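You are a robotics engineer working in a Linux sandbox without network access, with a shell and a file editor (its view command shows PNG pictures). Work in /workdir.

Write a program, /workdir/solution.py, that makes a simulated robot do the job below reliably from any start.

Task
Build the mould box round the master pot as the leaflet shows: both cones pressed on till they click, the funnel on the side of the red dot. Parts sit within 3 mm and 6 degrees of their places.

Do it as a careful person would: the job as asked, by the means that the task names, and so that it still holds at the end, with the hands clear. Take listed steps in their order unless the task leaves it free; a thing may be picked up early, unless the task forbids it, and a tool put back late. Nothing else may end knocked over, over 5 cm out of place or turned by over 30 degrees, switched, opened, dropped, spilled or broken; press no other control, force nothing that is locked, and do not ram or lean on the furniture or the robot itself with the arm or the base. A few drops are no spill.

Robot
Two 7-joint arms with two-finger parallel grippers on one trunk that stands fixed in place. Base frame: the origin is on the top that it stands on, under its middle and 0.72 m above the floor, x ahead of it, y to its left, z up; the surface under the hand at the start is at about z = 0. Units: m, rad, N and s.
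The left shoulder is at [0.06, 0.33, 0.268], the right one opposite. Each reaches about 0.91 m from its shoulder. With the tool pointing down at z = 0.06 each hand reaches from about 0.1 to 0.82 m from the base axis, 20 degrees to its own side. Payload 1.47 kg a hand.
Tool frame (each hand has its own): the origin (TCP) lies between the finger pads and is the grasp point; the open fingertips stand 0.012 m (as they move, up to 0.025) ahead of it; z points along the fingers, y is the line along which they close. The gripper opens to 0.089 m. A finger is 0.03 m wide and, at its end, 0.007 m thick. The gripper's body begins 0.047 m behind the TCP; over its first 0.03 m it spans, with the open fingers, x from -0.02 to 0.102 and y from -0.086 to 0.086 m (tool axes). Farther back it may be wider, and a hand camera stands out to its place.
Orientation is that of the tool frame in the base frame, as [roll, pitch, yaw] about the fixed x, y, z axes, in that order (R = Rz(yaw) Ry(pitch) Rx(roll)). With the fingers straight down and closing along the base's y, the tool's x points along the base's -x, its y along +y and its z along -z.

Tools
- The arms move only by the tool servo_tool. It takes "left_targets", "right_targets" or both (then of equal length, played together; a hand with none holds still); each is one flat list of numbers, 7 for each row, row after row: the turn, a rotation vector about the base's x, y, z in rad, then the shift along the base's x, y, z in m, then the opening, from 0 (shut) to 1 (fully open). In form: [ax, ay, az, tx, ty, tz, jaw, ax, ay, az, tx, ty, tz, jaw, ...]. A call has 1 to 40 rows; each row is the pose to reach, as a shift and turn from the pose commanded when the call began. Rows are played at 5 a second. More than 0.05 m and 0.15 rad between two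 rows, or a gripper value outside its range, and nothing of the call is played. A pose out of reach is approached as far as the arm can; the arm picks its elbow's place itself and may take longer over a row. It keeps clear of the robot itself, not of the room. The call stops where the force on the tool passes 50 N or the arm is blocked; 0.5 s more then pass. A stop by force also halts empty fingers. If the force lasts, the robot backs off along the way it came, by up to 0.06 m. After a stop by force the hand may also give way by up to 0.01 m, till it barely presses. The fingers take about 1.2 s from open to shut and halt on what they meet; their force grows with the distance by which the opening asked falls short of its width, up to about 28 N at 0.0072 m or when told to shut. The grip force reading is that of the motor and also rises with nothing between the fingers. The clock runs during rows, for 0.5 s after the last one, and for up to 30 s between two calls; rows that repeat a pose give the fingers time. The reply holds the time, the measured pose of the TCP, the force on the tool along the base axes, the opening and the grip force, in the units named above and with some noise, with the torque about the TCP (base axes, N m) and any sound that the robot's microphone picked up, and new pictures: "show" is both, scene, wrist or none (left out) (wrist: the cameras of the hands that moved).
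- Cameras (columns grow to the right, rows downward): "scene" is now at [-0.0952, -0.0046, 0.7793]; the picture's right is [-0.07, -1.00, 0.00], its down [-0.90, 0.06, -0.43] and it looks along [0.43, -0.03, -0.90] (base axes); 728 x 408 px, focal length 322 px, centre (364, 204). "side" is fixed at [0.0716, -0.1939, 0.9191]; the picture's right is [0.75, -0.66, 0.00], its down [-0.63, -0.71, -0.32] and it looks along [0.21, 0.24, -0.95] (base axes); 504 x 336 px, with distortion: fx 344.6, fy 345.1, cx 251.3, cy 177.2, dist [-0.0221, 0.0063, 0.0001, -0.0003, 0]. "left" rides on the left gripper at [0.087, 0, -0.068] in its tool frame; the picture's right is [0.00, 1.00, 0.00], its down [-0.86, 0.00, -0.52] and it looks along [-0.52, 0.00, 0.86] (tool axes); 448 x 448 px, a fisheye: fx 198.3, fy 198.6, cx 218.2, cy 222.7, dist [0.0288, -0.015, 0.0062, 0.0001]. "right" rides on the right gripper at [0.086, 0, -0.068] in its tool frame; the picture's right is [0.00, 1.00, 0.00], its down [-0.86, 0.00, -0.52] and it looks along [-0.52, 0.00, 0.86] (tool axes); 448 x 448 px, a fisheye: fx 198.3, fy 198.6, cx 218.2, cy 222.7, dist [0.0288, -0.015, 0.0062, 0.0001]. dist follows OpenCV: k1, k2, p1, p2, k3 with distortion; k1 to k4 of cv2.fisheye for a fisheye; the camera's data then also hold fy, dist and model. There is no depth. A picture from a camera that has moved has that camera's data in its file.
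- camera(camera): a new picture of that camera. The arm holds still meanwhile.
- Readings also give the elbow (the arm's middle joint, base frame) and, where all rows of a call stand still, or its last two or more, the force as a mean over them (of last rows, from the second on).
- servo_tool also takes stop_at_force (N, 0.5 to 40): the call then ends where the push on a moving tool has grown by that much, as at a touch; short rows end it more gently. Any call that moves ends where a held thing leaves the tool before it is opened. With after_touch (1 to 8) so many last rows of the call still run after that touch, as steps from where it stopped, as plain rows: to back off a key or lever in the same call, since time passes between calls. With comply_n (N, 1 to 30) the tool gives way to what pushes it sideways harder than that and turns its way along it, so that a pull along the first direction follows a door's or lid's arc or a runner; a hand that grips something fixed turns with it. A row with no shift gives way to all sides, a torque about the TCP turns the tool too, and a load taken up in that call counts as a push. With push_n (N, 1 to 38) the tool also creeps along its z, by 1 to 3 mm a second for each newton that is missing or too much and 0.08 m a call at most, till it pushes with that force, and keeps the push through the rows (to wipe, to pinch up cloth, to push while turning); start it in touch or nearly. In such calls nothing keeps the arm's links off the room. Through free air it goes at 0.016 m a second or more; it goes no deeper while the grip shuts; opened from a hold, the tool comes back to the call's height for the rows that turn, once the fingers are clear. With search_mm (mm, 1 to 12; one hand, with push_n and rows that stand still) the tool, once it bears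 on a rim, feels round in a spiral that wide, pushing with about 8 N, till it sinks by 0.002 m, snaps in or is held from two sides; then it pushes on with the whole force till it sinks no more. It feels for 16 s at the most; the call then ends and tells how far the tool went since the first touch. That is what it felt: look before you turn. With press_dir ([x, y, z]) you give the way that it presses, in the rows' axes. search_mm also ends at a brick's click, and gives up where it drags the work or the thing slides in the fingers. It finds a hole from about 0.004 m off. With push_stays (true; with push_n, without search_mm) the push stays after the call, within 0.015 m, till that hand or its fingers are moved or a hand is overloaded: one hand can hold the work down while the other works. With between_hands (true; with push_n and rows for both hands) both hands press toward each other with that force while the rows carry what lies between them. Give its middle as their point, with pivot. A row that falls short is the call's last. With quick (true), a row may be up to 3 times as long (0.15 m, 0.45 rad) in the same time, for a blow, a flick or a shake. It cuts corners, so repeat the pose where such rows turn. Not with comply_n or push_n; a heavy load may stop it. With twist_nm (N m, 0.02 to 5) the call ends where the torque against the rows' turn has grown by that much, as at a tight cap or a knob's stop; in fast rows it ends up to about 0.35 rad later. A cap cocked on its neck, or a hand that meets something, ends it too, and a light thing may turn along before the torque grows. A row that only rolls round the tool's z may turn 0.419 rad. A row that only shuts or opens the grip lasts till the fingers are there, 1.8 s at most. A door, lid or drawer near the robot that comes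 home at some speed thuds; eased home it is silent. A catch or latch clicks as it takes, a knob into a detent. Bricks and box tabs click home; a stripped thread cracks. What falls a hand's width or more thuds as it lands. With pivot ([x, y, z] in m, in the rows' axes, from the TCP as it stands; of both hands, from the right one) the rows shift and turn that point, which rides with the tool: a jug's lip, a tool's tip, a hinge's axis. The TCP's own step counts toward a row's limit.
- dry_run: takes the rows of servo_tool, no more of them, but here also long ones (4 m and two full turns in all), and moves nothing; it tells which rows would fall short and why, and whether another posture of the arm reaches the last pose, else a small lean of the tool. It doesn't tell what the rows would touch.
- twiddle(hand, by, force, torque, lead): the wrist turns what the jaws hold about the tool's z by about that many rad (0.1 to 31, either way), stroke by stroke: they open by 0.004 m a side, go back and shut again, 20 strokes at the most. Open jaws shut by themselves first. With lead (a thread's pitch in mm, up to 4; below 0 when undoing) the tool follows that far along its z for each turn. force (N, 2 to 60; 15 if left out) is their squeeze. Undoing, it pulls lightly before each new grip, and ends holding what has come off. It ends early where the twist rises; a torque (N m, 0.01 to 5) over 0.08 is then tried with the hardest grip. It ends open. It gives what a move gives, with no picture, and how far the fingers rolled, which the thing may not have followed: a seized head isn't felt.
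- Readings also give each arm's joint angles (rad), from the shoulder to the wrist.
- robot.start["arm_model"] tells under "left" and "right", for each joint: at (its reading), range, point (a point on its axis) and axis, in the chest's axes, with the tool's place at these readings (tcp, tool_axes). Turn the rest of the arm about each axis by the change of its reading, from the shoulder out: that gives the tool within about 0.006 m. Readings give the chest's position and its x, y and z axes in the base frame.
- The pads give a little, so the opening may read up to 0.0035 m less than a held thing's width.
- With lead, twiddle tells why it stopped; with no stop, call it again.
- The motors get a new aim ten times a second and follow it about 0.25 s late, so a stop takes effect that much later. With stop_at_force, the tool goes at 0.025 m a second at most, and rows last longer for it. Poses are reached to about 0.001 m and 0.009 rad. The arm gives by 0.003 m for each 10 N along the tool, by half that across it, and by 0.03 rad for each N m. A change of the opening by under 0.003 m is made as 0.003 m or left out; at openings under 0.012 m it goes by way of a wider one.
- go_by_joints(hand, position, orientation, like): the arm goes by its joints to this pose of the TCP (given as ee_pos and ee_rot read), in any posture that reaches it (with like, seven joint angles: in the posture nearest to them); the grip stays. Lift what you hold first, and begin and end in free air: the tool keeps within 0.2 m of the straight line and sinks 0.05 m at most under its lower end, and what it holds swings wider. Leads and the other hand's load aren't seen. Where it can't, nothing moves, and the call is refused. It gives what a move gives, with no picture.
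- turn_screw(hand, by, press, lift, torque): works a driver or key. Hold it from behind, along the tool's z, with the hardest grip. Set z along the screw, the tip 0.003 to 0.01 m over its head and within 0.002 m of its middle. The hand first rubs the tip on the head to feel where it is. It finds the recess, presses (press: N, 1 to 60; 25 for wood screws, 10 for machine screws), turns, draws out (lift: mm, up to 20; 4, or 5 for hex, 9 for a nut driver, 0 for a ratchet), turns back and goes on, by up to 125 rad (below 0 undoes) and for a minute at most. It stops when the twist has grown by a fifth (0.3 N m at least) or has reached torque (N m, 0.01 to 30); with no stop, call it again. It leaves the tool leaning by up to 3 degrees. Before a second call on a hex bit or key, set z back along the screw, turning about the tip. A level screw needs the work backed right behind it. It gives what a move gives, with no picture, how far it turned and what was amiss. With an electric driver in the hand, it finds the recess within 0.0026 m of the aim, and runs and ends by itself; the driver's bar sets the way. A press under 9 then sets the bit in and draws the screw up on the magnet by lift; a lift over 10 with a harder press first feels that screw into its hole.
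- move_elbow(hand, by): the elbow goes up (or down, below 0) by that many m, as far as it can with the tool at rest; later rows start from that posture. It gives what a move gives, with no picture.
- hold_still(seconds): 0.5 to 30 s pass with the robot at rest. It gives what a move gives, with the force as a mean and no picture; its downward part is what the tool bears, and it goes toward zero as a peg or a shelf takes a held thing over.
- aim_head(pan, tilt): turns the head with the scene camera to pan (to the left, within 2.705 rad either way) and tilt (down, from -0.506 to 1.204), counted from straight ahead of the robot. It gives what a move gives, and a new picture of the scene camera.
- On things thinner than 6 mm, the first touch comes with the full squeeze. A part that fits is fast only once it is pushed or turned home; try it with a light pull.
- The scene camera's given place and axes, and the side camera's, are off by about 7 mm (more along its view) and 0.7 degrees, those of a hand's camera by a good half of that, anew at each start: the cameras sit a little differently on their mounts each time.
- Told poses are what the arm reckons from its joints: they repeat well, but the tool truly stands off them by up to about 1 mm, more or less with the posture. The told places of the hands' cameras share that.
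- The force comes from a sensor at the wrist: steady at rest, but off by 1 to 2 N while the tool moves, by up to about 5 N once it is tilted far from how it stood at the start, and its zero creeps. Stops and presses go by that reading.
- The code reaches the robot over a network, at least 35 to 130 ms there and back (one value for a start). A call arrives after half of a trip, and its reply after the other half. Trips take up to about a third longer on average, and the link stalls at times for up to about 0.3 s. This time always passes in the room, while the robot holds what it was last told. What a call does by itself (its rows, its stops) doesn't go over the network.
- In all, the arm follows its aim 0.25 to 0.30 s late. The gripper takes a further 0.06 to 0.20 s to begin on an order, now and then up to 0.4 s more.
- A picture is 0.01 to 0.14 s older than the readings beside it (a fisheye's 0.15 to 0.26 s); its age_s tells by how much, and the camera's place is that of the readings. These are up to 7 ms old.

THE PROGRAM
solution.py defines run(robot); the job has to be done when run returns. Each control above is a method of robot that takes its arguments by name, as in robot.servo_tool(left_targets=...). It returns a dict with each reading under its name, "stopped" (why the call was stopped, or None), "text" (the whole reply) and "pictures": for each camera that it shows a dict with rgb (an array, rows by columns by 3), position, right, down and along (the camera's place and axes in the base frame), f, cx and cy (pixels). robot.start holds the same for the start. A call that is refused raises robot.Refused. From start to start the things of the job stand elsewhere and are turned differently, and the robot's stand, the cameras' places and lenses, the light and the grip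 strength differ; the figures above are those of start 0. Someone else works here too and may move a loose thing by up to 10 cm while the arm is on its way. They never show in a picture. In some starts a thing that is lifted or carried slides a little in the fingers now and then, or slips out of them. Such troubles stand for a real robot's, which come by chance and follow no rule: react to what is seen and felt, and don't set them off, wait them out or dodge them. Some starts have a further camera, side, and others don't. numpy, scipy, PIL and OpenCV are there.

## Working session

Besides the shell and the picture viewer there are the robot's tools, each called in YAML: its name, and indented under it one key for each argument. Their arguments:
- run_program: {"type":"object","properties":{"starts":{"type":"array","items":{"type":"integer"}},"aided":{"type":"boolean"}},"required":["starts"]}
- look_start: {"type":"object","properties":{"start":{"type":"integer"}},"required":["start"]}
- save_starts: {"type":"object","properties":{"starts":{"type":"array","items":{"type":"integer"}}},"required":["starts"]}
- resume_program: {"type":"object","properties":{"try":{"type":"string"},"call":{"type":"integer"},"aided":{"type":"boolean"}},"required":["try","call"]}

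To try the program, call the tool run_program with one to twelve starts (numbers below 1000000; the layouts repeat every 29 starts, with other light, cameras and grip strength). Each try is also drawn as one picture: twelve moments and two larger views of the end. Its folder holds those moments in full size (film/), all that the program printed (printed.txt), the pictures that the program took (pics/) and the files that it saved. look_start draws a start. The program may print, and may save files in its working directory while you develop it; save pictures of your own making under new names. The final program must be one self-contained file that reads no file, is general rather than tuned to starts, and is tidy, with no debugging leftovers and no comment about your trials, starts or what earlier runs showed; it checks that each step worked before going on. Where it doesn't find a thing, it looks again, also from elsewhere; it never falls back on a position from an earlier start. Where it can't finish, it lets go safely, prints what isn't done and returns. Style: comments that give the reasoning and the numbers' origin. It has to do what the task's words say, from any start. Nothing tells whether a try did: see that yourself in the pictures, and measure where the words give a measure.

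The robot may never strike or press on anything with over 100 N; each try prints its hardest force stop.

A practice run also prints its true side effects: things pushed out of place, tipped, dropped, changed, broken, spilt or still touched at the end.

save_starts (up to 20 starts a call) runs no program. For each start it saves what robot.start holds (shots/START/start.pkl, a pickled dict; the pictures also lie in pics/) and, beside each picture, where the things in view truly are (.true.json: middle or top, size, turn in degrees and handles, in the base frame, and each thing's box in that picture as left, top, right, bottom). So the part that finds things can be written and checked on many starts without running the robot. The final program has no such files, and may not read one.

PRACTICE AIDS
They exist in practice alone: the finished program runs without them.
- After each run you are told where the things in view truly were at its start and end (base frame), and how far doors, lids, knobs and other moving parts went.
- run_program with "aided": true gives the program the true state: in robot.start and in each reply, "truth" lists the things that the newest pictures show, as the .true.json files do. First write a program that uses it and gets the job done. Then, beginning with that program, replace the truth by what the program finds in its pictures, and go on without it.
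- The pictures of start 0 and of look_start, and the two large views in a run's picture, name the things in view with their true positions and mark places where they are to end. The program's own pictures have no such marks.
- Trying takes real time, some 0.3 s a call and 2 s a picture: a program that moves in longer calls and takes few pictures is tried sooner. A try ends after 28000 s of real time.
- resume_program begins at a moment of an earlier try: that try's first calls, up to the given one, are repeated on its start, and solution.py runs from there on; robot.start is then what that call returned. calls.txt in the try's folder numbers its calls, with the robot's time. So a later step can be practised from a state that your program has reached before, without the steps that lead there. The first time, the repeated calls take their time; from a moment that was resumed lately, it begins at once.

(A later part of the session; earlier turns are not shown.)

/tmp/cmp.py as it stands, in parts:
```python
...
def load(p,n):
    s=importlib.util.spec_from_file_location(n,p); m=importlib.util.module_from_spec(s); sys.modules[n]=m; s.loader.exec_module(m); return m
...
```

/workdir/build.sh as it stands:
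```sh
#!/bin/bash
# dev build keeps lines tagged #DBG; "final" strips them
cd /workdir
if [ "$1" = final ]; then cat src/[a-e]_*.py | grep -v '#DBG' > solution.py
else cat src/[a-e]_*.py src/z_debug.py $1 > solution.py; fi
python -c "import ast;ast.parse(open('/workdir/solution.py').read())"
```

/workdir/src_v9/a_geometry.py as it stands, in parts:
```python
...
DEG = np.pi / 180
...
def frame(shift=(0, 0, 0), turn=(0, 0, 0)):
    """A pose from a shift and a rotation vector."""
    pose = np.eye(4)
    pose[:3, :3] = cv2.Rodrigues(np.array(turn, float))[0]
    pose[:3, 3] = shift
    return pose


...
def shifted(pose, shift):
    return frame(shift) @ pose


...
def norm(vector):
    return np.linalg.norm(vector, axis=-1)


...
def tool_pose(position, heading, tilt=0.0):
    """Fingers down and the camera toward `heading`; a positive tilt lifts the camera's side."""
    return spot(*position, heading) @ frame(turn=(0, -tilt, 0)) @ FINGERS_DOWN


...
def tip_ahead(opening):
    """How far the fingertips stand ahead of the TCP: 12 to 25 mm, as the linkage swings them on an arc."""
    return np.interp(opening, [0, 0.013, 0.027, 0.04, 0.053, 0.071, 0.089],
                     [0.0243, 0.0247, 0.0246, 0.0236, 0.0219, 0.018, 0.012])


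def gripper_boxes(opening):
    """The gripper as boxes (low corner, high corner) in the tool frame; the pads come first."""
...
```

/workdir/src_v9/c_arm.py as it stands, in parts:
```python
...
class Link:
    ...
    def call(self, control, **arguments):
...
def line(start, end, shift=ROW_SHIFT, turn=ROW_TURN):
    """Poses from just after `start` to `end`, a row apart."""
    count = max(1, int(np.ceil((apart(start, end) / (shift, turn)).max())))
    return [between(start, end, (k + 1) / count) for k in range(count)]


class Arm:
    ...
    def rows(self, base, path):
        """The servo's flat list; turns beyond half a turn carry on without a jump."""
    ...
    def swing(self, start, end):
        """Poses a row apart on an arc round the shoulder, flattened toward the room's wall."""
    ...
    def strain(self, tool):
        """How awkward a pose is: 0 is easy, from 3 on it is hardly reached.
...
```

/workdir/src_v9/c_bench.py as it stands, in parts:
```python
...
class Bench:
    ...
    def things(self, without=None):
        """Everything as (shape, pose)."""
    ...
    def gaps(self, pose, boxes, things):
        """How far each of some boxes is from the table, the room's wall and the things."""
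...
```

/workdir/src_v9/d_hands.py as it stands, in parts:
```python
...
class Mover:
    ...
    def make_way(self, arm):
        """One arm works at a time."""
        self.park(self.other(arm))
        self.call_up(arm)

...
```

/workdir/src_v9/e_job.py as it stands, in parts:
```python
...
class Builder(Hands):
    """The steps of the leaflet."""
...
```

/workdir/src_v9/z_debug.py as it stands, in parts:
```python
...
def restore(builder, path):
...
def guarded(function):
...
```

```bash
cd /workdir && sed -n 288,404p src/d_hands.py; ls runs/067_start250; tail -5 runs/067_start250/calls.txt; cat exp/full.py
```

```text
        yield
        self.bench.tumbled.add(shape)
        for arm in self.arms:
            self.park(arm)
        self.bench.survey(View(self.link.picture("scene")))
        yield
        middle = self.bench.plate[:3, 3]
        for point in [middle, *(np.array([x, middle[1] + y, 0]) for x, side in ((0.17, 1), (0.42, -1))
                                for y in np.array([-0.33, -0.11, 0.11, 0.33]) * side)]:
            with contextlib.suppress(Trouble):
                self.look(self.go_over(point, 0.23))
            yield
        self.mirages = []

    def locate(self, shape):
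        """The part of a kind to take next: one that has fallen, else a well known one near the plate."""
        bench = self.bench

        def rank(thing):
            later = thing.grade == SURE if shape in bench.tumbled else thing.grade == GLIMPSED
            return later, norm(thing.centre - bench.plate[:3, 3])

        def is_mirage(thing):
            return thing.grade < SURE and any(norm(thing.centre - place) < 0.02 for place in self.mirages)

        for _ in self.searches(shape):
            things = [thing for thing in bench.of(shape) if not is_mirage(thing)]
            if things:
                return min(things, key=rank)
        raise Trouble("it was not found")

    def examine(self, thing, seats):
        """Make sure of a thing by a look from above, and if that leaves doubt, from all sides.

        The camera comes as near as the fingers, 80 mm ahead of it, and the thing's size allow.
        """
        bench, shape = self.bench, thing.shape
        height = 0.19 if shape in WALLS else 0.13
        on_box = norm((thing.centre - bench.plate[:3, 3])[:2]) < PLATE.radius + 0.01
        if shape in bench.tumbled and on_box:
            height += max(0, *(seat[2, 3] + part.high[2] - thing.centre[2] for part, seat in bench.on_plate()))
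        for more in (0, 0.03):
            if thing.grade == SURE:
                return thing
            arm = self.go_over(thing.centre, height + more)
            view, centre = self.look(arm), thing.centre
            # The look has renewed the map; a fallen part is not to be mixed up with its twin.
            near = [other for other in bench.of(shape) if other.grade < SURE
                    or shape not in bench.tumbled and norm(other.centre - view.eye) < 0.22]
            if not near:
                raise Trouble("it is no longer where it was")
            thing = min(near, key=lambda other: norm(other.centre - centre))
            if shape in bench.tumbled and unit(view.eye - thing.centre)[2] > 0.9:
                break
        if thing.grade < SURE:
            sides = self.look_round([arm, self.other(arm)], thing.centre, height + 0.02)
            self.make_out(thing, [view, *sides], seats)
            trace_view(self, view)  #DBG
        return thing

    def make_out(self, thing, views, seats):
        """Find how a thing lies, be it in any way at all, from several pictures."""
        bench, shape, seen = self.bench, thing.shape, {}
        for view in views:
            line_of_sight = unit(thing.centre - view.eye)
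            near = [blob for blob in bench.blobs(view, shape)
                    if norm(np.cross(blob - view.eye, line_of_sight)).min() < 0.6 * shape.radius + 0.015]
            if near:
                seen[view] = np.vstack(near)
        likely = [*seats, *bench.free_slots(shape), *([thing.pose] if thing.grade == FITTED else [])]
        likely = [pose for pose in likely if norm(carry(pose, colour_centre(shape)) - thing.centre) < 0.08]
        if len(seen) > 1:
            fit = identify_tumbled(list(seen), list(seen.values()), shape, likely, bench.round_about(shape))
            trace_fit("tumbled", fit)  #DBG
            thing.pose, thing.grade = (fit.pose, SURE) if fit.merit > POOR_FIT else (thing.pose, GLIMPSED)
        elif thing.grade == FITTED:     # in a cramped place, the view from above has to do
            thing.grade = SURE
        if thing.grade < SURE:
            self.mirages.append(thing.centre)
            bench.loose.remove(thing)
            raise Trouble("it could not be made out")
        bench.loose = [other for other in bench.loose if other.shape is not shape or other.grade > GLIMPSED
                       or norm(other.centre - thing.centre) > shape.radius]
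        bench.tumbled.discard(shape)


# --------------------------------------------------------------------------- taking and carrying

class Hands(Finder):
    """Takes parts, carries them, and puts them down."""

    def __init__(self, robot):
        super().__init__(robot)
        self.failed = []        # the tool poses of grasps that came to nothing
        self.handled = None     # the shape that the fingers have been at in this attempt

    def room_for(self, grasp, thing):
        """The crowding of a grasp, with the fingers open and shut.  One that has failed twice is given up."""
        bench = self.bench
        failures = sum((apart(grasp.tool, tool) < (0.006, 0.2)).all() for tool in self.failed)
        cost = bench.crowding(grasp.tool, grasp.opening, bench.things()) if failures < 2 else np.inf
        if cost < np.inf and bench.crowding(grasp.tool, grasp.width, bench.things(without=thing)) == np.inf:
            return np.inf
        return cost + 2 * failures

    def options(self, thing, goals, anyhow):
        """(cost, arm, grasp, the tool's pose at a goal), the best first.  Without goals, a hand-over follows."""
        bench, others = self.bench, self.bench.things(without=thing)
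        # A long part may lie across the gap between plate and rack.
        floors = {bench.floor_under(point) for point in (thing.centre, *carry(thing.pose, thing.shape.box[0]))}
        picks = [(grasp.cost + room + self.effort(arm, grasp.tool), arm, grasp)
                 for floor in floors for grasp in grasps(thing.shape, thing.pose, floor, anyhow)
                 for room in [self.room_for(grasp, thing)] if room < np.inf for arm in self.arms]
        picks.sort(key=lambda pick: pick[0])
        trace(f"   {len(picks)} picks")  #DBG
        if not goals:
            return ((cost, arm, grasp, None) for cost, arm, grasp in picks[:200]
calls.txt
film
film.png
fit_0043_000_found.jpg
fit_0070_001_tumbled.jpg
fit_0070_002_tumbled.jpg
fit_0070_003_tumbled.jpg
fit_0083_004_found.jpg
fit_0108_005_found.jpg
fit_0129_006_found.jpg
fit_0141_007_held.jpg
fit_0144_008_held.jpg
fit_0155_009_seated.jpg
log.txt
looks.pkl
pics
printed.txt
solution.py
state_built1.pkl
state_prepared.pkl
194 315.9 s servo_tool
195 315.9 s camera
196 316.4 s dry_run
197 324.6 s servo_tool
198 327.9 s go_by_joints
run = guarded(run)
```

```bash
cd /workdir && sed -n 1,167p src/z_debug.py | head -170; grep -n "TOUCH\|picks\|did not close\|Trouble\|TROUBLE" runs/067_start250/log.txt | head -30; sed -n 255,374p src/a_geometry.py
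```

```text
# =========================================================================== development only
import os, pickle, time
NAMES = {v: k for k, v in list(globals().items()) if isinstance(v, Shape)}
DEV = dict(calls=0, truth={}, tiles=[], t0=time.time(), link=None, sheet=0)
TRUE_NAMES = {"register cone": CONE, "master pot": POT, "weight pin": PIN, "small funnel": FUNNEL,
              "pouring bridge": BRIDGE, "long wall": LONG_WALL, "short wall": SHORT_WALL}
np.set_printoptions(suppress=True, linewidth=200)


def trace(*words):
    link = DEV["link"]
    with open("log.txt", "a") as file:
        print(f"[{DEV['calls']} {link.readings['time_s'] if link else 0:.0f}s]", *words, file=file)


def show(pose):
    if pose is None:
        return "None"
    if pose[2, 2] < 0.3 and abs(pose[2, 1]) < 0.3:
        return f"{np.round(pose[:3, 3] * 1000).astype(int)} h{wrap(azimuth(pose[:3, 1]) + np.pi / 2) / DEG:.0f} t{np.arctan2(pose[2, 0], -pose[2, 2]) / DEG:.0f}"
    if abs(pose[2, 1]) >= 0.3:
        return f"{np.round(pose[:3, 3] * 1000).astype(int)} x{np.round(pose[:3, 0], 2)} z{np.round(pose[:3, 2], 2)}"
    return f"{np.round(pose[:3, 3] * 1000, 1)} yaw{azimuth(pose[:3, 0]) / DEG:.1f} lean{lean_of(pose) / DEG:.1f}"


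def trace_call(link, control, arguments, reply):
    DEV["link"] = link
    DEV["calls"] += 1
    if control == "dry_run" and "every row" not in reply["text"]:
        trace("   dry:", reply["text"][:150])
    if control != "dry_run":
        watch_forearm(link, reply)
    if "truth" in reply and reply.get("pictures"):
        DEV["truth"] = reply["truth"]
    extra = {k: v for k, v in reply.items() if not k.startswith(("left_", "right_")) and k not in
             ("stopped", "text", "time_s", "pictures", "chest position", "chest axes", "head pan, tilt", "truth", "taken")}
    extra = {k: v for k, v in extra.items() if "allow a turn" not in k and "stopped in row" not in k and " so far" not in k}
    if control in ("servo_tool", "go_by_joints", "move_elbow") and (extra or (reply["stopped"] and "as much as was asked" not in reply["stopped"])):
        trace("   reply:", reply["stopped"], extra)


def watch_forearm(link, reply):
    builder = DEV.get("builder")
    if not builder or "left_joint angles" not in reply:
        return
    things = [thing for thing in builder.bench.things() if thing[0] is not COLUMN]
    for arm in builder.arms:
        _, bend, roll = arm.wrist_joints
        forearm = arm.pose @ spot(z=-WRIST_BEHIND, yaw=roll) @ frame((-WRIST_LINK, 0, 0), (0, bend, 0))
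        gap = builder.bench.gaps(forearm, FOREARM_BOXES, things)
        if gap.min() < AMPLE:
            trace("   FOREARM", arm.name, np.round(gap * 1000), np.round(forearm[:3, 3] * 1000), arm.reading("joint angles"))


def true_of(shape, point):
    truth = DEV["truth"]
    things = truth.get("things", []) if isinstance(truth, dict) else truth
    things = [t for t in things if TRUE_NAMES.get(t["name"]) is shape]
    return min(things, key=lambda t: norm(t["centre"] - point), default=None)


def trace_view(hands, view):
    words = []
    for thing in hands.bench.loose:
        if thing.shape in WALLS and thing.grade == SURE and lean_of(thing.pose) < 0.05:
            continue
        middle = carry(thing.pose, thing.shape.middle)
        true = true_of(thing.shape, middle)
        error = f" e{np.round((middle - true['centre']) * 1000).astype(int)}" if true and thing.grade else ""
        yaw = azimuth(thing.pose[:3, 2 if lies(thing.pose) else 0]) / DEG
        words.append(f"{NAMES[thing.shape]}{np.round(middle[:2] * 1000).astype(int)} l{lean_of(thing.pose) / DEG:.0f} y{yaw:.0f} g{thing.grade}{error}")
    trace("map", " | ".join(w for w in words if w not in DEV.get("words", ())), "; all:", "".join(sorted(w[0] for w in words)))
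    DEV["words"] = words


def trace_fit(name, fit):
    trace(f"   fit {name}: x {np.round(fit.x * 1000, 1)} swell {fit.swell:.1f} merit {fit.merit:.2f} n {fit.count}")
    things = fit.layout(fit.x)
    if name in ("sure", "plate"):
        return
    for view in {id(m[0]): m[0] for m in fit.matches}.values():
        image = np.clip(view.rgb, 0, 255).astype(np.uint8)[..., ::-1]
        matches = [m for m in fit.matches if m[0] is view]
        model = np.vstack([view.pixels(carry(things[m[1]][1], m[2])) for m in matches])
        low = np.maximum(model.min(0) - 22, 0).astype(int)
        high = np.minimum(model.max(0) + 22, view.size).astype(int)
        if (high <= low).any():
            continue
        scale = 330 / max(high - low)
        image = cv2.resize(image[low[1]:high[1], low[0]:high[0]], None, fx=scale, fy=scale, interpolation=cv2.INTER_CUBIC)
        found = np.vstack([m[3][m[5]] for m in matches])
        for points, colour in ((found, (0, 255, 0)), (model, (255, 0, 255))):
            for point in np.round((points - low + 0.5) * scale - 0.5).astype(int):
                cv2.circle(image, tuple(int(v) for v in point), 1 if scale > 3 else 0, colour, -1)
        tile = np.zeros((332, 332, 3), np.uint8)
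        tile[:image.shape[0], :image.shape[1]] = image
        cv2.putText(tile, f"{DEV['calls']} {name} {fit.merit:.2f}", (3, 15), 0, 0.5, (0, 255, 255), 1)
        cv2.imwrite(f"fit_{DEV['calls']:04d}_{len(DEV['tiles']):03d}_{name}.jpg", tile, [1, 92])
        DEV["tiles"].append(name)


class _Saver(pickle.Pickler):
    def persistent_id(self, thing):
        return NAMES[thing] if isinstance(thing, Shape) else None


class _Loader(pickle.Unpickler):
    def persistent_load(self, name):
        return globals()[name]


def checkpoint(builder, name):
    bench, DEV["builder"] = builder.bench, builder
    state = dict(bench={k: v for k, v in vars(bench).items() if k != "loose"}, loose=[vars(t) for t in bench.loose],
                 arms=[{k: v for k, v in vars(arm).items() if k not in ("link", "load")} for arm in builder.arms], calls=DEV["calls"])
    with open(f"state_{name}.pkl", "wb") as file:
        _Saver(file).dump(state)
    trace(f"CHECKPOINT {name} real {time.time() - DEV['t0']:.0f}s")


def restore(builder, path):
    state = _Loader(open(path, "rb")).load()
    vars(builder.bench).update(state["bench"])
    builder.bench.loose = [Loose(**t) for t in state["loose"]]
    for arm, values in zip(builder.arms, state["arms"]):
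        vars(arm).update(values)
    DEV["calls"], DEV["link"], DEV["builder"] = state["calls"], builder.link, builder


def guarded(function):
    import traceback, collections
    spent = collections.Counter()

    class Timed:
        def __init__(self, robot):
            self.robot = robot

        def __getattr__(self, name):
            thing = getattr(self.robot, name)
            if name in ("start", "Refused"):
                return thing

            def call(**arguments):
                t = time.time()
                try:
                    return thing(**arguments)
                finally:
                    spent[name] += time.time() - t
                    spent["n_" + name] += 1
            return call

    def run(robot):
        try:
            function(Timed(robot))
            print(f"finished, real {time.time() - DEV['t0']:.0f}s")
        except Exception:
            trace("CRASH", traceback.format_exc())
            print(''.join(traceback.format_exc().splitlines(True)[-4:]))
        trace("SPENT", {k: round(v) for k, v in spent.items()}, f"cpu {time.process_time():.0f} real {time.time() - DEV['t0']:.0f}")
    return run


def trace_look(arm):
    with open("looks.pkl", "ab") as file:
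        _Saver(file).dump(dict(calls=DEV["calls"] + 1, name=arm.name, tool=arm.pose, mount=arm.mount, opening=arm.opening, load=arm.load and tuple(arm.load)))
12:[38 68s]    4 picks
14:[38 68s]    152 picks
18:[51 90s] TROUBLE the fingers did not close on it
26:[70 131s]    4 picks
30:[74 149s]    360 picks
41:[103 200s]    24 picks
49:[124 227s]    192 picks
68:[159 266s]    0 picks
70:[159 266s]    0 picks
72:[159 266s] TROUBLE no clear pose is in reach
75:[162 273s]    0 picks
77:[162 273s]    0 picks
79:[162 273s] TROUBLE no clear pose is in reach
82:[165 277s]    0 picks
84:[165 277s]    0 picks
86:[165 277s] TROUBLE no clear pose is in reach
89:[168 281s]    0 picks
91:[168 281s]    0 picks
93:[168 281s] TROUBLE no clear pose is in reach
96:[171 284s]    0 picks
98:[171 284s]    0 picks
100:[171 284s] TROUBLE no clear pose is in reach
103:[174 289s]    0 picks
105:[174 289s]    0 picks
107:[174 289s] TROUBLE no clear pose is in reach
110:[177 293s]    0 picks
112:[177 293s]    0 picks
114:[177 293s] TROUBLE no clear pose is in reach
117:[180 297s]    0 picks
119:[180 297s]    0 picks
        rays = points - eye
        enter, leave = box_span(eye, rays, self.low, self.high)
        enter = np.maximum(enter, 1.0 if beyond else 0.0)
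        leave = leave if beyond else np.minimum(leave, 1.0)
        hit = enter < leave
        if hit.any():
            steps = np.linspace(enter[hit], leave[hit], 14, axis=1)[:, 1:-1, None]
            hit[hit] = (self.distance(eye + steps * rays[hit, None]) < 0).any(1)
        return hit


def spread(length, spacing):
    """Evenly spread shares of a length, clear of its ends."""
    count = max(1, int(round(length / spacing)))
    return (np.arange(count) + 0.5) / count


def disc_mark(tint, x, z, radius):
    """The rim of a level dot or hole."""
    out = np.array([level(a) for a in np.linspace(0, 2 * np.pi, 24, endpoint=False)])
    return tint, (np.array([x, 0, z]) + radius * out) * MM, np.cross(UP, out), out


def groove_marks():
    """The upper edges of the four grooves (6.5 mm wide) between their crossings."""
    rows = []
    for along, across, offset, reach in (((1, 0, 0), (0, 1, 0), 44, 46), ((0, 1, 0), (1, 0, 0), 53, 37)):
        along, across = np.array(along, float), np.array(across, float)
        for side, edge in itertools.product((-1, 1), repeat=2):
            for step in [*np.linspace(-reach, reach, 14), -reach - 17, reach + 17]:
                point = along * step + across * (side * offset + edge * 3.25) + UP * 16
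                rows.append([point * MM, along, across * edge])
    return ("dark", *np.array(rows).transpose(1, 0, 2))


# The plate's x axis points at the red dot, the bridge's at the funnel's hole.
PLATE = Shape([(95, 0), (95, 16)], "dark", 150, [groove_marks(), disc_mark("red", 77.5, 16, 11)])
BOSS = Shape([(22.5, 16), (21, 26)], None)
PEG = Shape([(2.5, 0), (2.5, 7.5)], None)
RACK = Shape([(85, 0), (85, 16)], "wood", 194)
HOLDER = Shape([(55, 0), (55, 19)], "wood", 30)     # a block that is not part of the job
COLUMN = Shape([(50, 0), (50, 400)], None)          # the trunk, or an arm's pedestal
CONE = Shape([(7.9, 0), (6.7, 17.2), (5, 19), (2.4, 20)], "blue")
POT = Shape([(25.3, 0), (25.3, 32), (23.1, 39), (17.7, 44), (11.5, 45.5), (11.5, 48)], "green")
LONG_WALL = Shape([(68, 0), (70, 2), (70, 84), (58, 84), (56.5, 80), (56.5, 42), (49.5, 42), (49.5, 80),
                   (48, 84)], "yellow", 6)
SHORT_WALL = Shape([(40.5, 0), (40.5, 42), (47.5, 42), (47.5, 0), (59, 0), (61, 2), (61, 84), (19, 84),
                    (18, 76)], "teal", 6)
BRIDGE = Shape([(57, 8), (57, 0), (64, 0), (64, 24)], "sage", 34,
               [disc_mark("dark", 0, 24, 4.4), disc_mark("dark", 36, 24, 7.3)])
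PIN = Shape([(2, 0), (3.3, 1.5), (3.3, 40), (10, 40), (10, 59), (9, 60)], "brass")
FUNNEL = Shape([(5.3, 0), (6.4, 1.5), (6.4, 12), (9.3, 12), (20, 29.5), (20, 42)], "red")

WALLS = (LONG_WALL, SHORT_WALL)

PLATE_TOP = 16 * MM
RED_DOT = Shape([(11, 0), (11, 0.2)], "red"), spot(77.5 * MM, 0, PLATE_TOP)
BOSS_TOP = 26.5 * MM
PEGS = (spot(36 * MM, 27 * MM, PLATE_TOP), spot(-36 * MM, -27 * MM, PLATE_TOP))

# The walls stand 55 mm apart in the rack, 4 mm above the table, the long ones first.
RACK_SLOTS = [(shape, spot(0, y * MM, 4 * MM)) for shape, y in
              ((LONG_WALL, -82.5), (LONG_WALL, -27.5), (SHORT_WALL, 27.5), (SHORT_WALL, 82.5))]


# --------------------------------------------------------------------------- the gripper

FULL_OPENING = 0.0887
AMPLE = 0.02        # more clearance than this makes no difference


def tip_ahead(opening):
    """How far the fingertips stand ahead of the TCP: 12 to 25 mm, as the linkage swings them on an arc."""
    return np.interp(opening, [0, 0.013, 0.027, 0.04, 0.053, 0.071, 0.089],
                     [0.0243, 0.0247, 0.0246, 0.0236, 0.0219, 0.018, 0.012])


def gripper_boxes(opening):
    """The gripper as boxes (low corner, high corner) in the tool frame; the pads come first."""
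    tip, pad = tip_ahead(opening) / MM, opening / 2 / MM
    boxes = []
    for (x, y, z) in (((-15, 15), (pad, pad + 7), (tip - 45, tip)),            # finger with its pad
                      ((-4, 4), (pad, pad + 16), (tip - 45, tip - 7)),         # the rib on its back
                      ((-15, 15), (pad, pad + 26), (-50, tip - 42)),           # its hinge
                      ((-8, 8), (pad + 5, min(pad + 48, 86)), (-85, tip - 58))):   # knuckle
        boxes += [(x, y, z), (x, (-y[1], -y[0]), z)]
    boxes += [((-23, 33), (-53, 53), (-85, -47)),       # body
              ((-38, 38), (-53, 53), (-160, -85)),
              ((-58, -35), (-20, 20), (-125, -85)),     # block on its back
              ((30, 108), (-23, 23), (-130, -47)),      # camera and bracket
              ((-48, 48), (-48, 48), (-290, -160))]     # wrist
    return np.array(boxes, float).transpose(0, 2, 1) * MM


def clearances(pose, boxes, obstacles):
    """Each box's least distance from obstacle points (negative: inside), up to AMPLE."""
    points = carry(inverse(pose), obstacles)
    near = ((points > boxes[:, 0].min(0) - AMPLE) & (points < boxes[:, 1].max(0) + AMPLE)).all(1)
    return box_distances(boxes, points[near, None]).min(0, initial=AMPLE)


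def box_distances(boxes, points):
    outside = np.maximum(boxes[:, 0] - points, points - boxes[:, 1])
    return norm(np.maximum(outside, 0)) + np.minimum(outside.max(-1), 0)


def lowest_points(pose, boxes, axis=UP):
    """The height of each box's lowest corner, or its like along another axis."""
    return axis @ pose[:3, 3] + (boxes * (axis @ pose[:3, :3])).min(1).sum(1)


def gap_between(first, second):
    """The least distance between two grippers, each given as (pose, opening), up to AMPLE."""
    shares = np.stack(np.meshgrid(*[np.linspace(0, 1, 5)] * 3), -1).reshape(-1, 1, 3)
    gaps = []
    for (pose, opening), (other, other_opening) in ((first, second), (second, first)):
        low, high = gripper_boxes(other_opening).transpose(1, 0, 2)
        points = carry(other, (low + shares * (high - low)).reshape(-1, 3))
        gaps.append(clearances(pose, gripper_boxes(opening), points).min())
    return min(gaps)
```

```bash
cd /workdir && grep -n "def tool_pose" -A8 src/a_geometry.py; grep -n "^class \|^def run" src/e_job.py; cat > exp/trunk.py <<'EOF'

def probe(robot):
    builder = Builder(robot)
    restore(builder, "/workdir/runs/067_start250/state_built1.pkl")
    for arm in builder.arms:
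        builder.make_way(arm)
        for point in (np.array([0.025, -0.058, 0.008]), np.array([0.063, 0.0, 0.008]), np.array([0.045, 0.045, 0.008])):
            for heading, tilt in itertools.product(range(0, 360, 45), (0, 30, 55, -25)):
                tool = tool_pose(point, heading * DEG, tilt * DEG) @ frame((0, 0, -tip_ahead(0)))
                room = builder.bench.gaps(tool, gripper_boxes(0)[4:], builder.bench.things()[:3]).min()
                if room < 0.004:
                    continue
                arm.jaw = 0
                via = shifted(tool, np.array([0.2, 0, 0.12]))
                path = arm.swing(arm.pose, via) + line(via, tool, 0.02)
                stride = len(path) // 38 + 1
                text = builder.link.call("dry_run", **arm.rows(arm.pose, path[::-stride][::-1]))["text"]
                print(arm.name, np.round(point * 1000), heading, tilt, f"room {room * 1000:.0f} strain {arm.strain(tool):.1f}", text[:330].replace("\n", " "))
        arm.jaw = 1

run = guarded(probe)
EOF
./build.sh exp/trunk.py
```

```text
108:def tool_pose(position, heading, tilt=0.0):
109-    """Fingers down and the camera toward `heading`; a positive tilt lifts the camera's side."""
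110-    return spot(*position, heading) @ frame(turn=(0, -tilt, 0)) @ FINGERS_DOWN
111-
112-
113-def lean_turn(tool):
114-    """The rotation vector that has taken a tool's fingers away from straight down."""
115-    return unit(np.cross(tool[:3, 2], UP)) * np.arccos(np.clip(-tool[2, 2], -1, 1))
116-
36:class Misfit(Trouble):
63:class Builder(Hands):
455:def run(robot):
```

resume_program:
  try: "067_start250"
  call: 198
  aided: true

```text
start 250: the program ran to its end; ended at 338 s after 19 calls; force stops 0; side effects: none; picture: runs/069_start250/film.png
truly, at the start (base frame, m): master pot middle [0.177, -0.315, 0.024], turned -86.0 degrees; long wall middle [0.157, 0.265, 0.046], turned -90.0 degrees; short wall middle [0.267, 0.265, 0.046], turned -90.0 degrees; long wall middle [0.212, 0.265, 0.046], turned -90.0 degrees; short wall middle [0.322, 0.265, 0.046], turned -90.0 degrees; pouring bridge middle [0.314, -0.211, 0.012], turned -122.0 degrees; weight pin middle [0.344, 0.06, 0.01], turned 57.0 degrees; small funnel middle [0.072, 0.081, 0.021], turned -9.0 degrees; register cone middle [0.094, 0.213, 0.007], turned 165.0 degrees; register cone middle [0.094, 0.013, 0.007], turned -163.0 degrees; mould box leaflet middle [0.531, 0.079, 0.128], turned -88.0 degrees
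truly, at the end (base frame, m): master pot middle [0.177, -0.315, 0.024], turned -86.0 degrees; long wall middle [0.157, 0.265, 0.046], turned -90.0 degrees; short wall middle [0.267, 0.265, 0.046], turned -90.0 degrees; long wall middle [0.212, 0.265, 0.046], turned -90.0 degrees; short wall middle [0.322, 0.265, 0.046], turned -90.0 degrees; pouring bridge middle [0.314, -0.211, 0.012], turned -122.0 degrees; weight pin middle [0.344, 0.06, 0.01], turned 57.0 degrees; small funnel middle [0.072, 0.081, 0.021], turned -9.0 degrees; register cone middle [0.264, 0.014, 0.026], turned -36.0 degrees; register cone middle [0.025, -0.058, 0.007], turned -127.0 degrees; votive mould middle [0.317, -0.49, 0.025], turned 90.0 degrees; sliding pin middle [0.227, -0.465, 0.016], turned -83.0 degrees; sliding pin middle [0.227, -0.52, 0.016], turned -87.0 degrees; sliding pin middle [0.167, -0.465, 0.016], turned -91.0 degrees; sliding pin middle [0.167, -0.52, 0.016], turned -95.0 degrees; votive lid middle [0.24, 0.87, 0.015], turned -70.0 degrees
left [ 25. -58.   8.] 135 55 room 6 strain 7.0 every row is in reach
left [ 25. -58.   8.] 270 -25 room 5 strain 5.5 left hand would fall short: row 24, 25, 26 (row 24: the arm would meet the robot's body; short by 0.01 m and 0.0 rad; another posture of the arm reaches the last pose)
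left [63.  0.  8.] 0 -25 room 7 strain 2.6 every row is in reach
left [63.  0.  8.] 135 55 room 6 strain 5.6 left hand would fall short: row 23 (row 23: the arm would meet the robot's body; short by 0.013 m and 0.0 rad; no clear posture reaches the last pose from here; it does with the tool turned by [-0.105, 0.105, 0.209] rad about the base axes)
left [63.  0.  8.] 180 55 room 10 strain 2.7 every row is in reach
left [63.  0.  8.] 225 55 room 6 strain 6.9 left hand would fall short: row 33 (row 33: the arm would meet the robot's body; short by 0.012 m and 0.0 rad; no clear posture reaches the last pose from here; it does with the tool turned by [-0.052, 0.209, -0.157] rad about the base axes)
left [45. 45.  8.] 45 -25 room 8 strain 5.8 every row is in reach
left [45. 45.  8.] 225 55 room 11 strain 7.1 every row is in reach
right [ 25. -58.   8.] 135 55 room 6 strain 10.0 every row is in reach
right [ 25. -58.   8.] 270 -25 room 5 strain 14.7 right hand would fall short: row 19, 20, 21, 22, 23, 24, 25, 26 (row 19: joint 4, 7 at its end (1 is at the shoulder); short by 0.02 m and 0.0 rad; another posture of the arm reaches the last pose)
right [63.  0.  8.] 0 -25 room 7 strain 2.6 every row is in reach
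right [63.  0.  8.] 135 55 room 6 strain 6.9 right hand would fall short: row 33 (row 33: the arm would meet the robot's body; short by 0.013 m and 0.0 rad; no clear posture reaches the last pose from here; it does with the tool turned by [-0.105, 0.105, 0.209] rad about the base axes)
right [63.  0.  8.] 180 55 room 10 strain 2.7 every row is in reach
right [63.  0.  8.] 225 55 room 6 strain 5.6 right hand would fall short: row 23 (row 23: the arm would meet the robot's body; short by 0.016 m and 0.0 rad; no clear posture reaches the last pose from here; it does with the tool turned by [-0.052, 0.209, -0.157] rad about the base axes)
right [45. 45.  8.] 45 -25 room 8 strain 2.5 every row is in reach
right [45. 45.  8.] 225 55 room 11 strain 4.9 every row is in reach
finished, real 363s
```

```bash
cd /workdir && ls runs/067_start250/pics | tail -8; python - <<'EOF'
import cv2, glob, numpy as np, json
files = sorted(glob.glob('runs/067_start250/pics/*.png'))
print(len(files))
f = files[-1]
print(f, open(f.replace('.png', '.json')).read()[:700])
a = cv2.imread(f)
a = cv2.resize(a, None, fx=2.4, fy=2.4, interpolation=cv2.INTER_CUBIC)
cv2.imwrite('view/a.png', a)
EOF
```

```text
218_right.json
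218_right.png
221_right.json
221_right.png
225_right.json
225_right.png
228_right.json
228_right.png
39
runs/067_start250/pics/228_right.png {"position": [0.0531, -0.072, 0.2084], "right": [0.5035, 0.864, 0.002], "down": [0.7385, -0.4316, 0.518], "along": [0.4484, -0.2593, -0.8554], "f": 198.3, "cx": 218.2, "cy": 222.7, "fy": 198.6, "dist": [0.0288, -0.015, 0.0062, 0.0001], "model": "fisheye", "age_s": 0.217}
```

View /workdir/view/a.png

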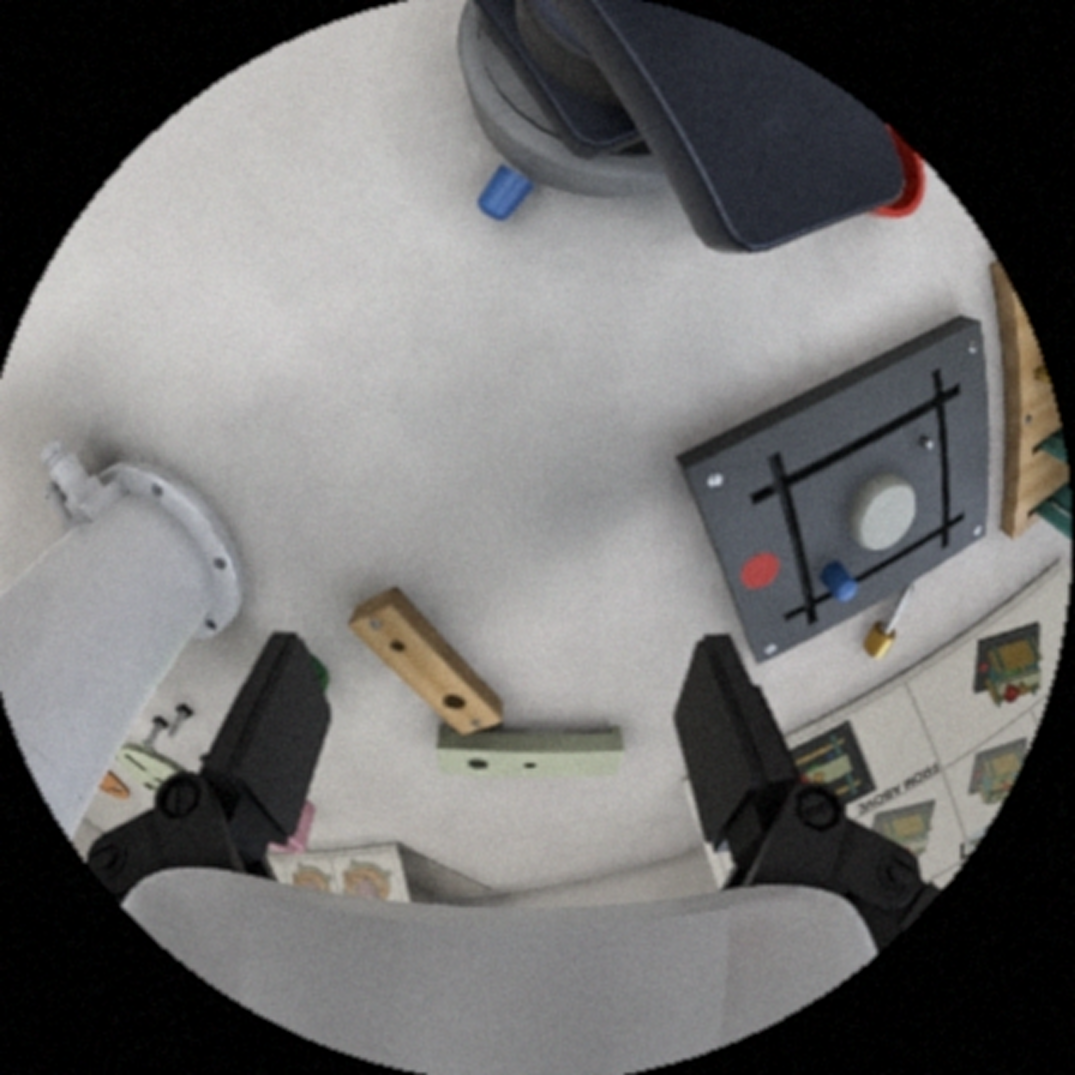

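```bash
cd /workdir && python - <<'EOF'
import cv2, glob, numpy as np, json
# Pictures from hand cameras in which the trunk is seen from the side, with reference lines drawn on it.
best = []
for f in sorted(glob.glob('runs/06[5-8]_start*/pics/*_left.json') + glob.glob('runs/06[5-8]_start*/pics/*_right.json')):
    c = json.load(open(f))
    p, al = np.array(c['position']), np.array(c['along'])
    d = np.array([0, 0, 0.08]) - p
    ang = np.degrees(np.arccos(d @ al / np.linalg.norm(d)))
    best.append((ang + 60 * np.linalg.norm(d), f, np.round(p, 2), round(ang)))
best.sort(key=lambda b: b[0])
picked = []
for b in best:
    if all(np.linalg.norm(b[2] - q[2]) > 0.09 for q in picked):
        picked.append(b)
    if len(picked) == 6: break
tiles = []
for _, f, p, ang in picked:
    print(f, p, ang)
    c = json.load(open(f)); a = cv2.imread(f.replace('.json', '.png'))
    R = np.array([c['right'], c['down'], c['along']]); K = np.array([[c['f'], 0, c['cx']], [0, c['fy'], c['cy']], [0, 0, 1]])
    def proj(P):
        q = (np.array(P, float) - c['position']) @ R.T
        return cv2.fisheye.projectPoints(q[:, None], np.zeros(3), np.zeros(3), K, np.array(c['dist']))[0][:, 0]
    m = proj([[0, 0, 0.06]])[0]
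    s = 2.2; half = 95
    M = np.array([[s, 0, -(m[0] - half) * s], [0, s, -(m[1] - half) * s]])
    t = cv2.warpAffine(a, M, (int(2 * half * s),) * 2, flags=cv2.INTER_CUBIC)
    t = np.clip((t / 255.0) ** 0.6 * 255, 0, 255).astype(np.uint8)
    for z, col in ((0, (0, 255, 0)), (0.02, (0, 255, 255)), (0.1, (255, 0, 255)), (0.2, (255, 255, 0))):
        for u in proj([[0.05 * np.cos(k), 0.05 * np.sin(k), z] for k in np.linspace(0, 6.28, 36)]):
            v = M @ [*u, 1]
            cv2.circle(t, (int(v[0]), int(v[1])), 1, col, -1)
    tiles.append(t)
cv2.imwrite('view/a.png', np.vstack([np.hstack(tiles[:3]), np.hstack(tiles[3:])]))
EOF
```

```text
runs/066_start1001/pics/485_left.json [ 0.19 -0.    0.11] 24
runs/065_start207/pics/465_right.json [ 0.18 -0.12  0.15] 25
runs/067_start279/pics/554_right.json [0.13 0.17 0.15] 25
runs/065_start199/pics/547_right.json [0.22 0.1  0.2 ] 24
runs/067_start255/pics/187_right.json [0.01 0.21 0.14] 28
runs/066_start1006/pics/483_left.json [0.28 0.1  0.28] 22
```

View /workdir/view/a.png

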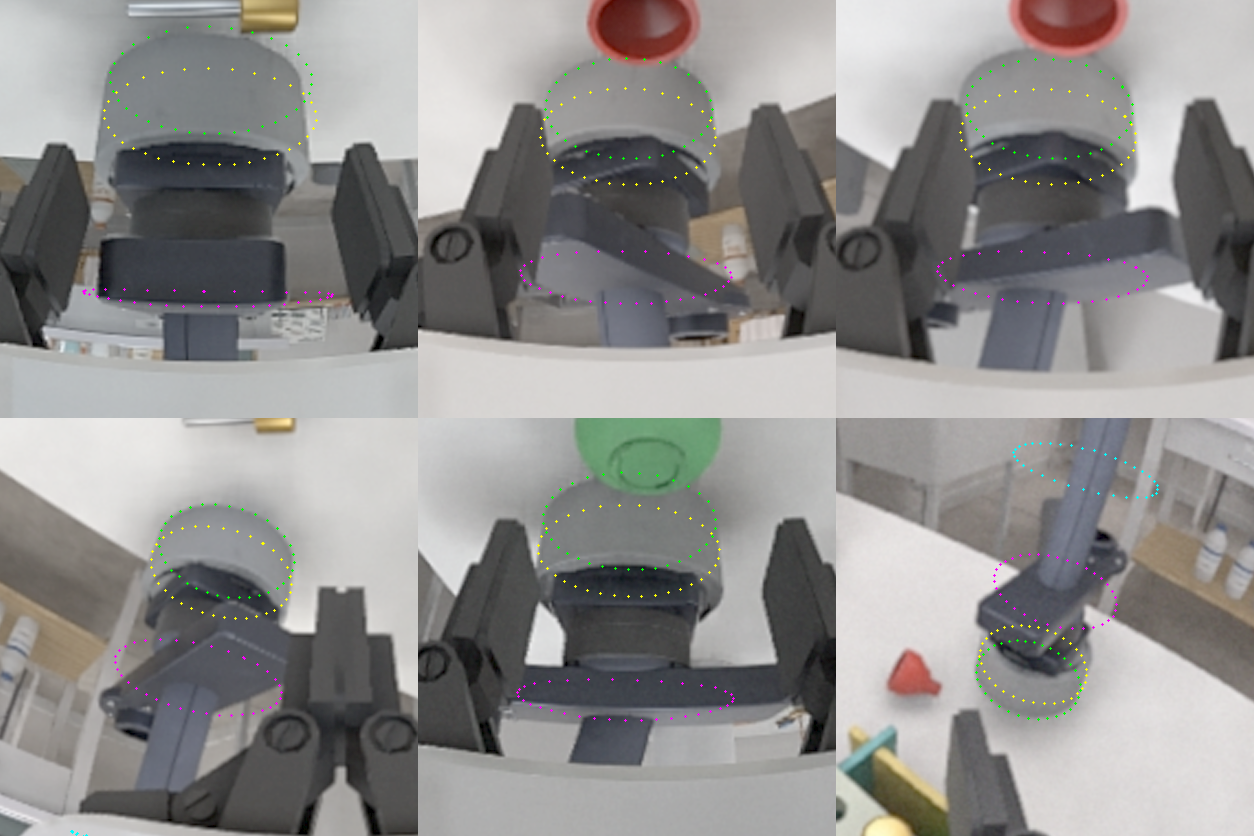

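```bash
cd /workdir && ./build.sh final && cmp solution.py final_v1.py && echo same
```

```text
same
```

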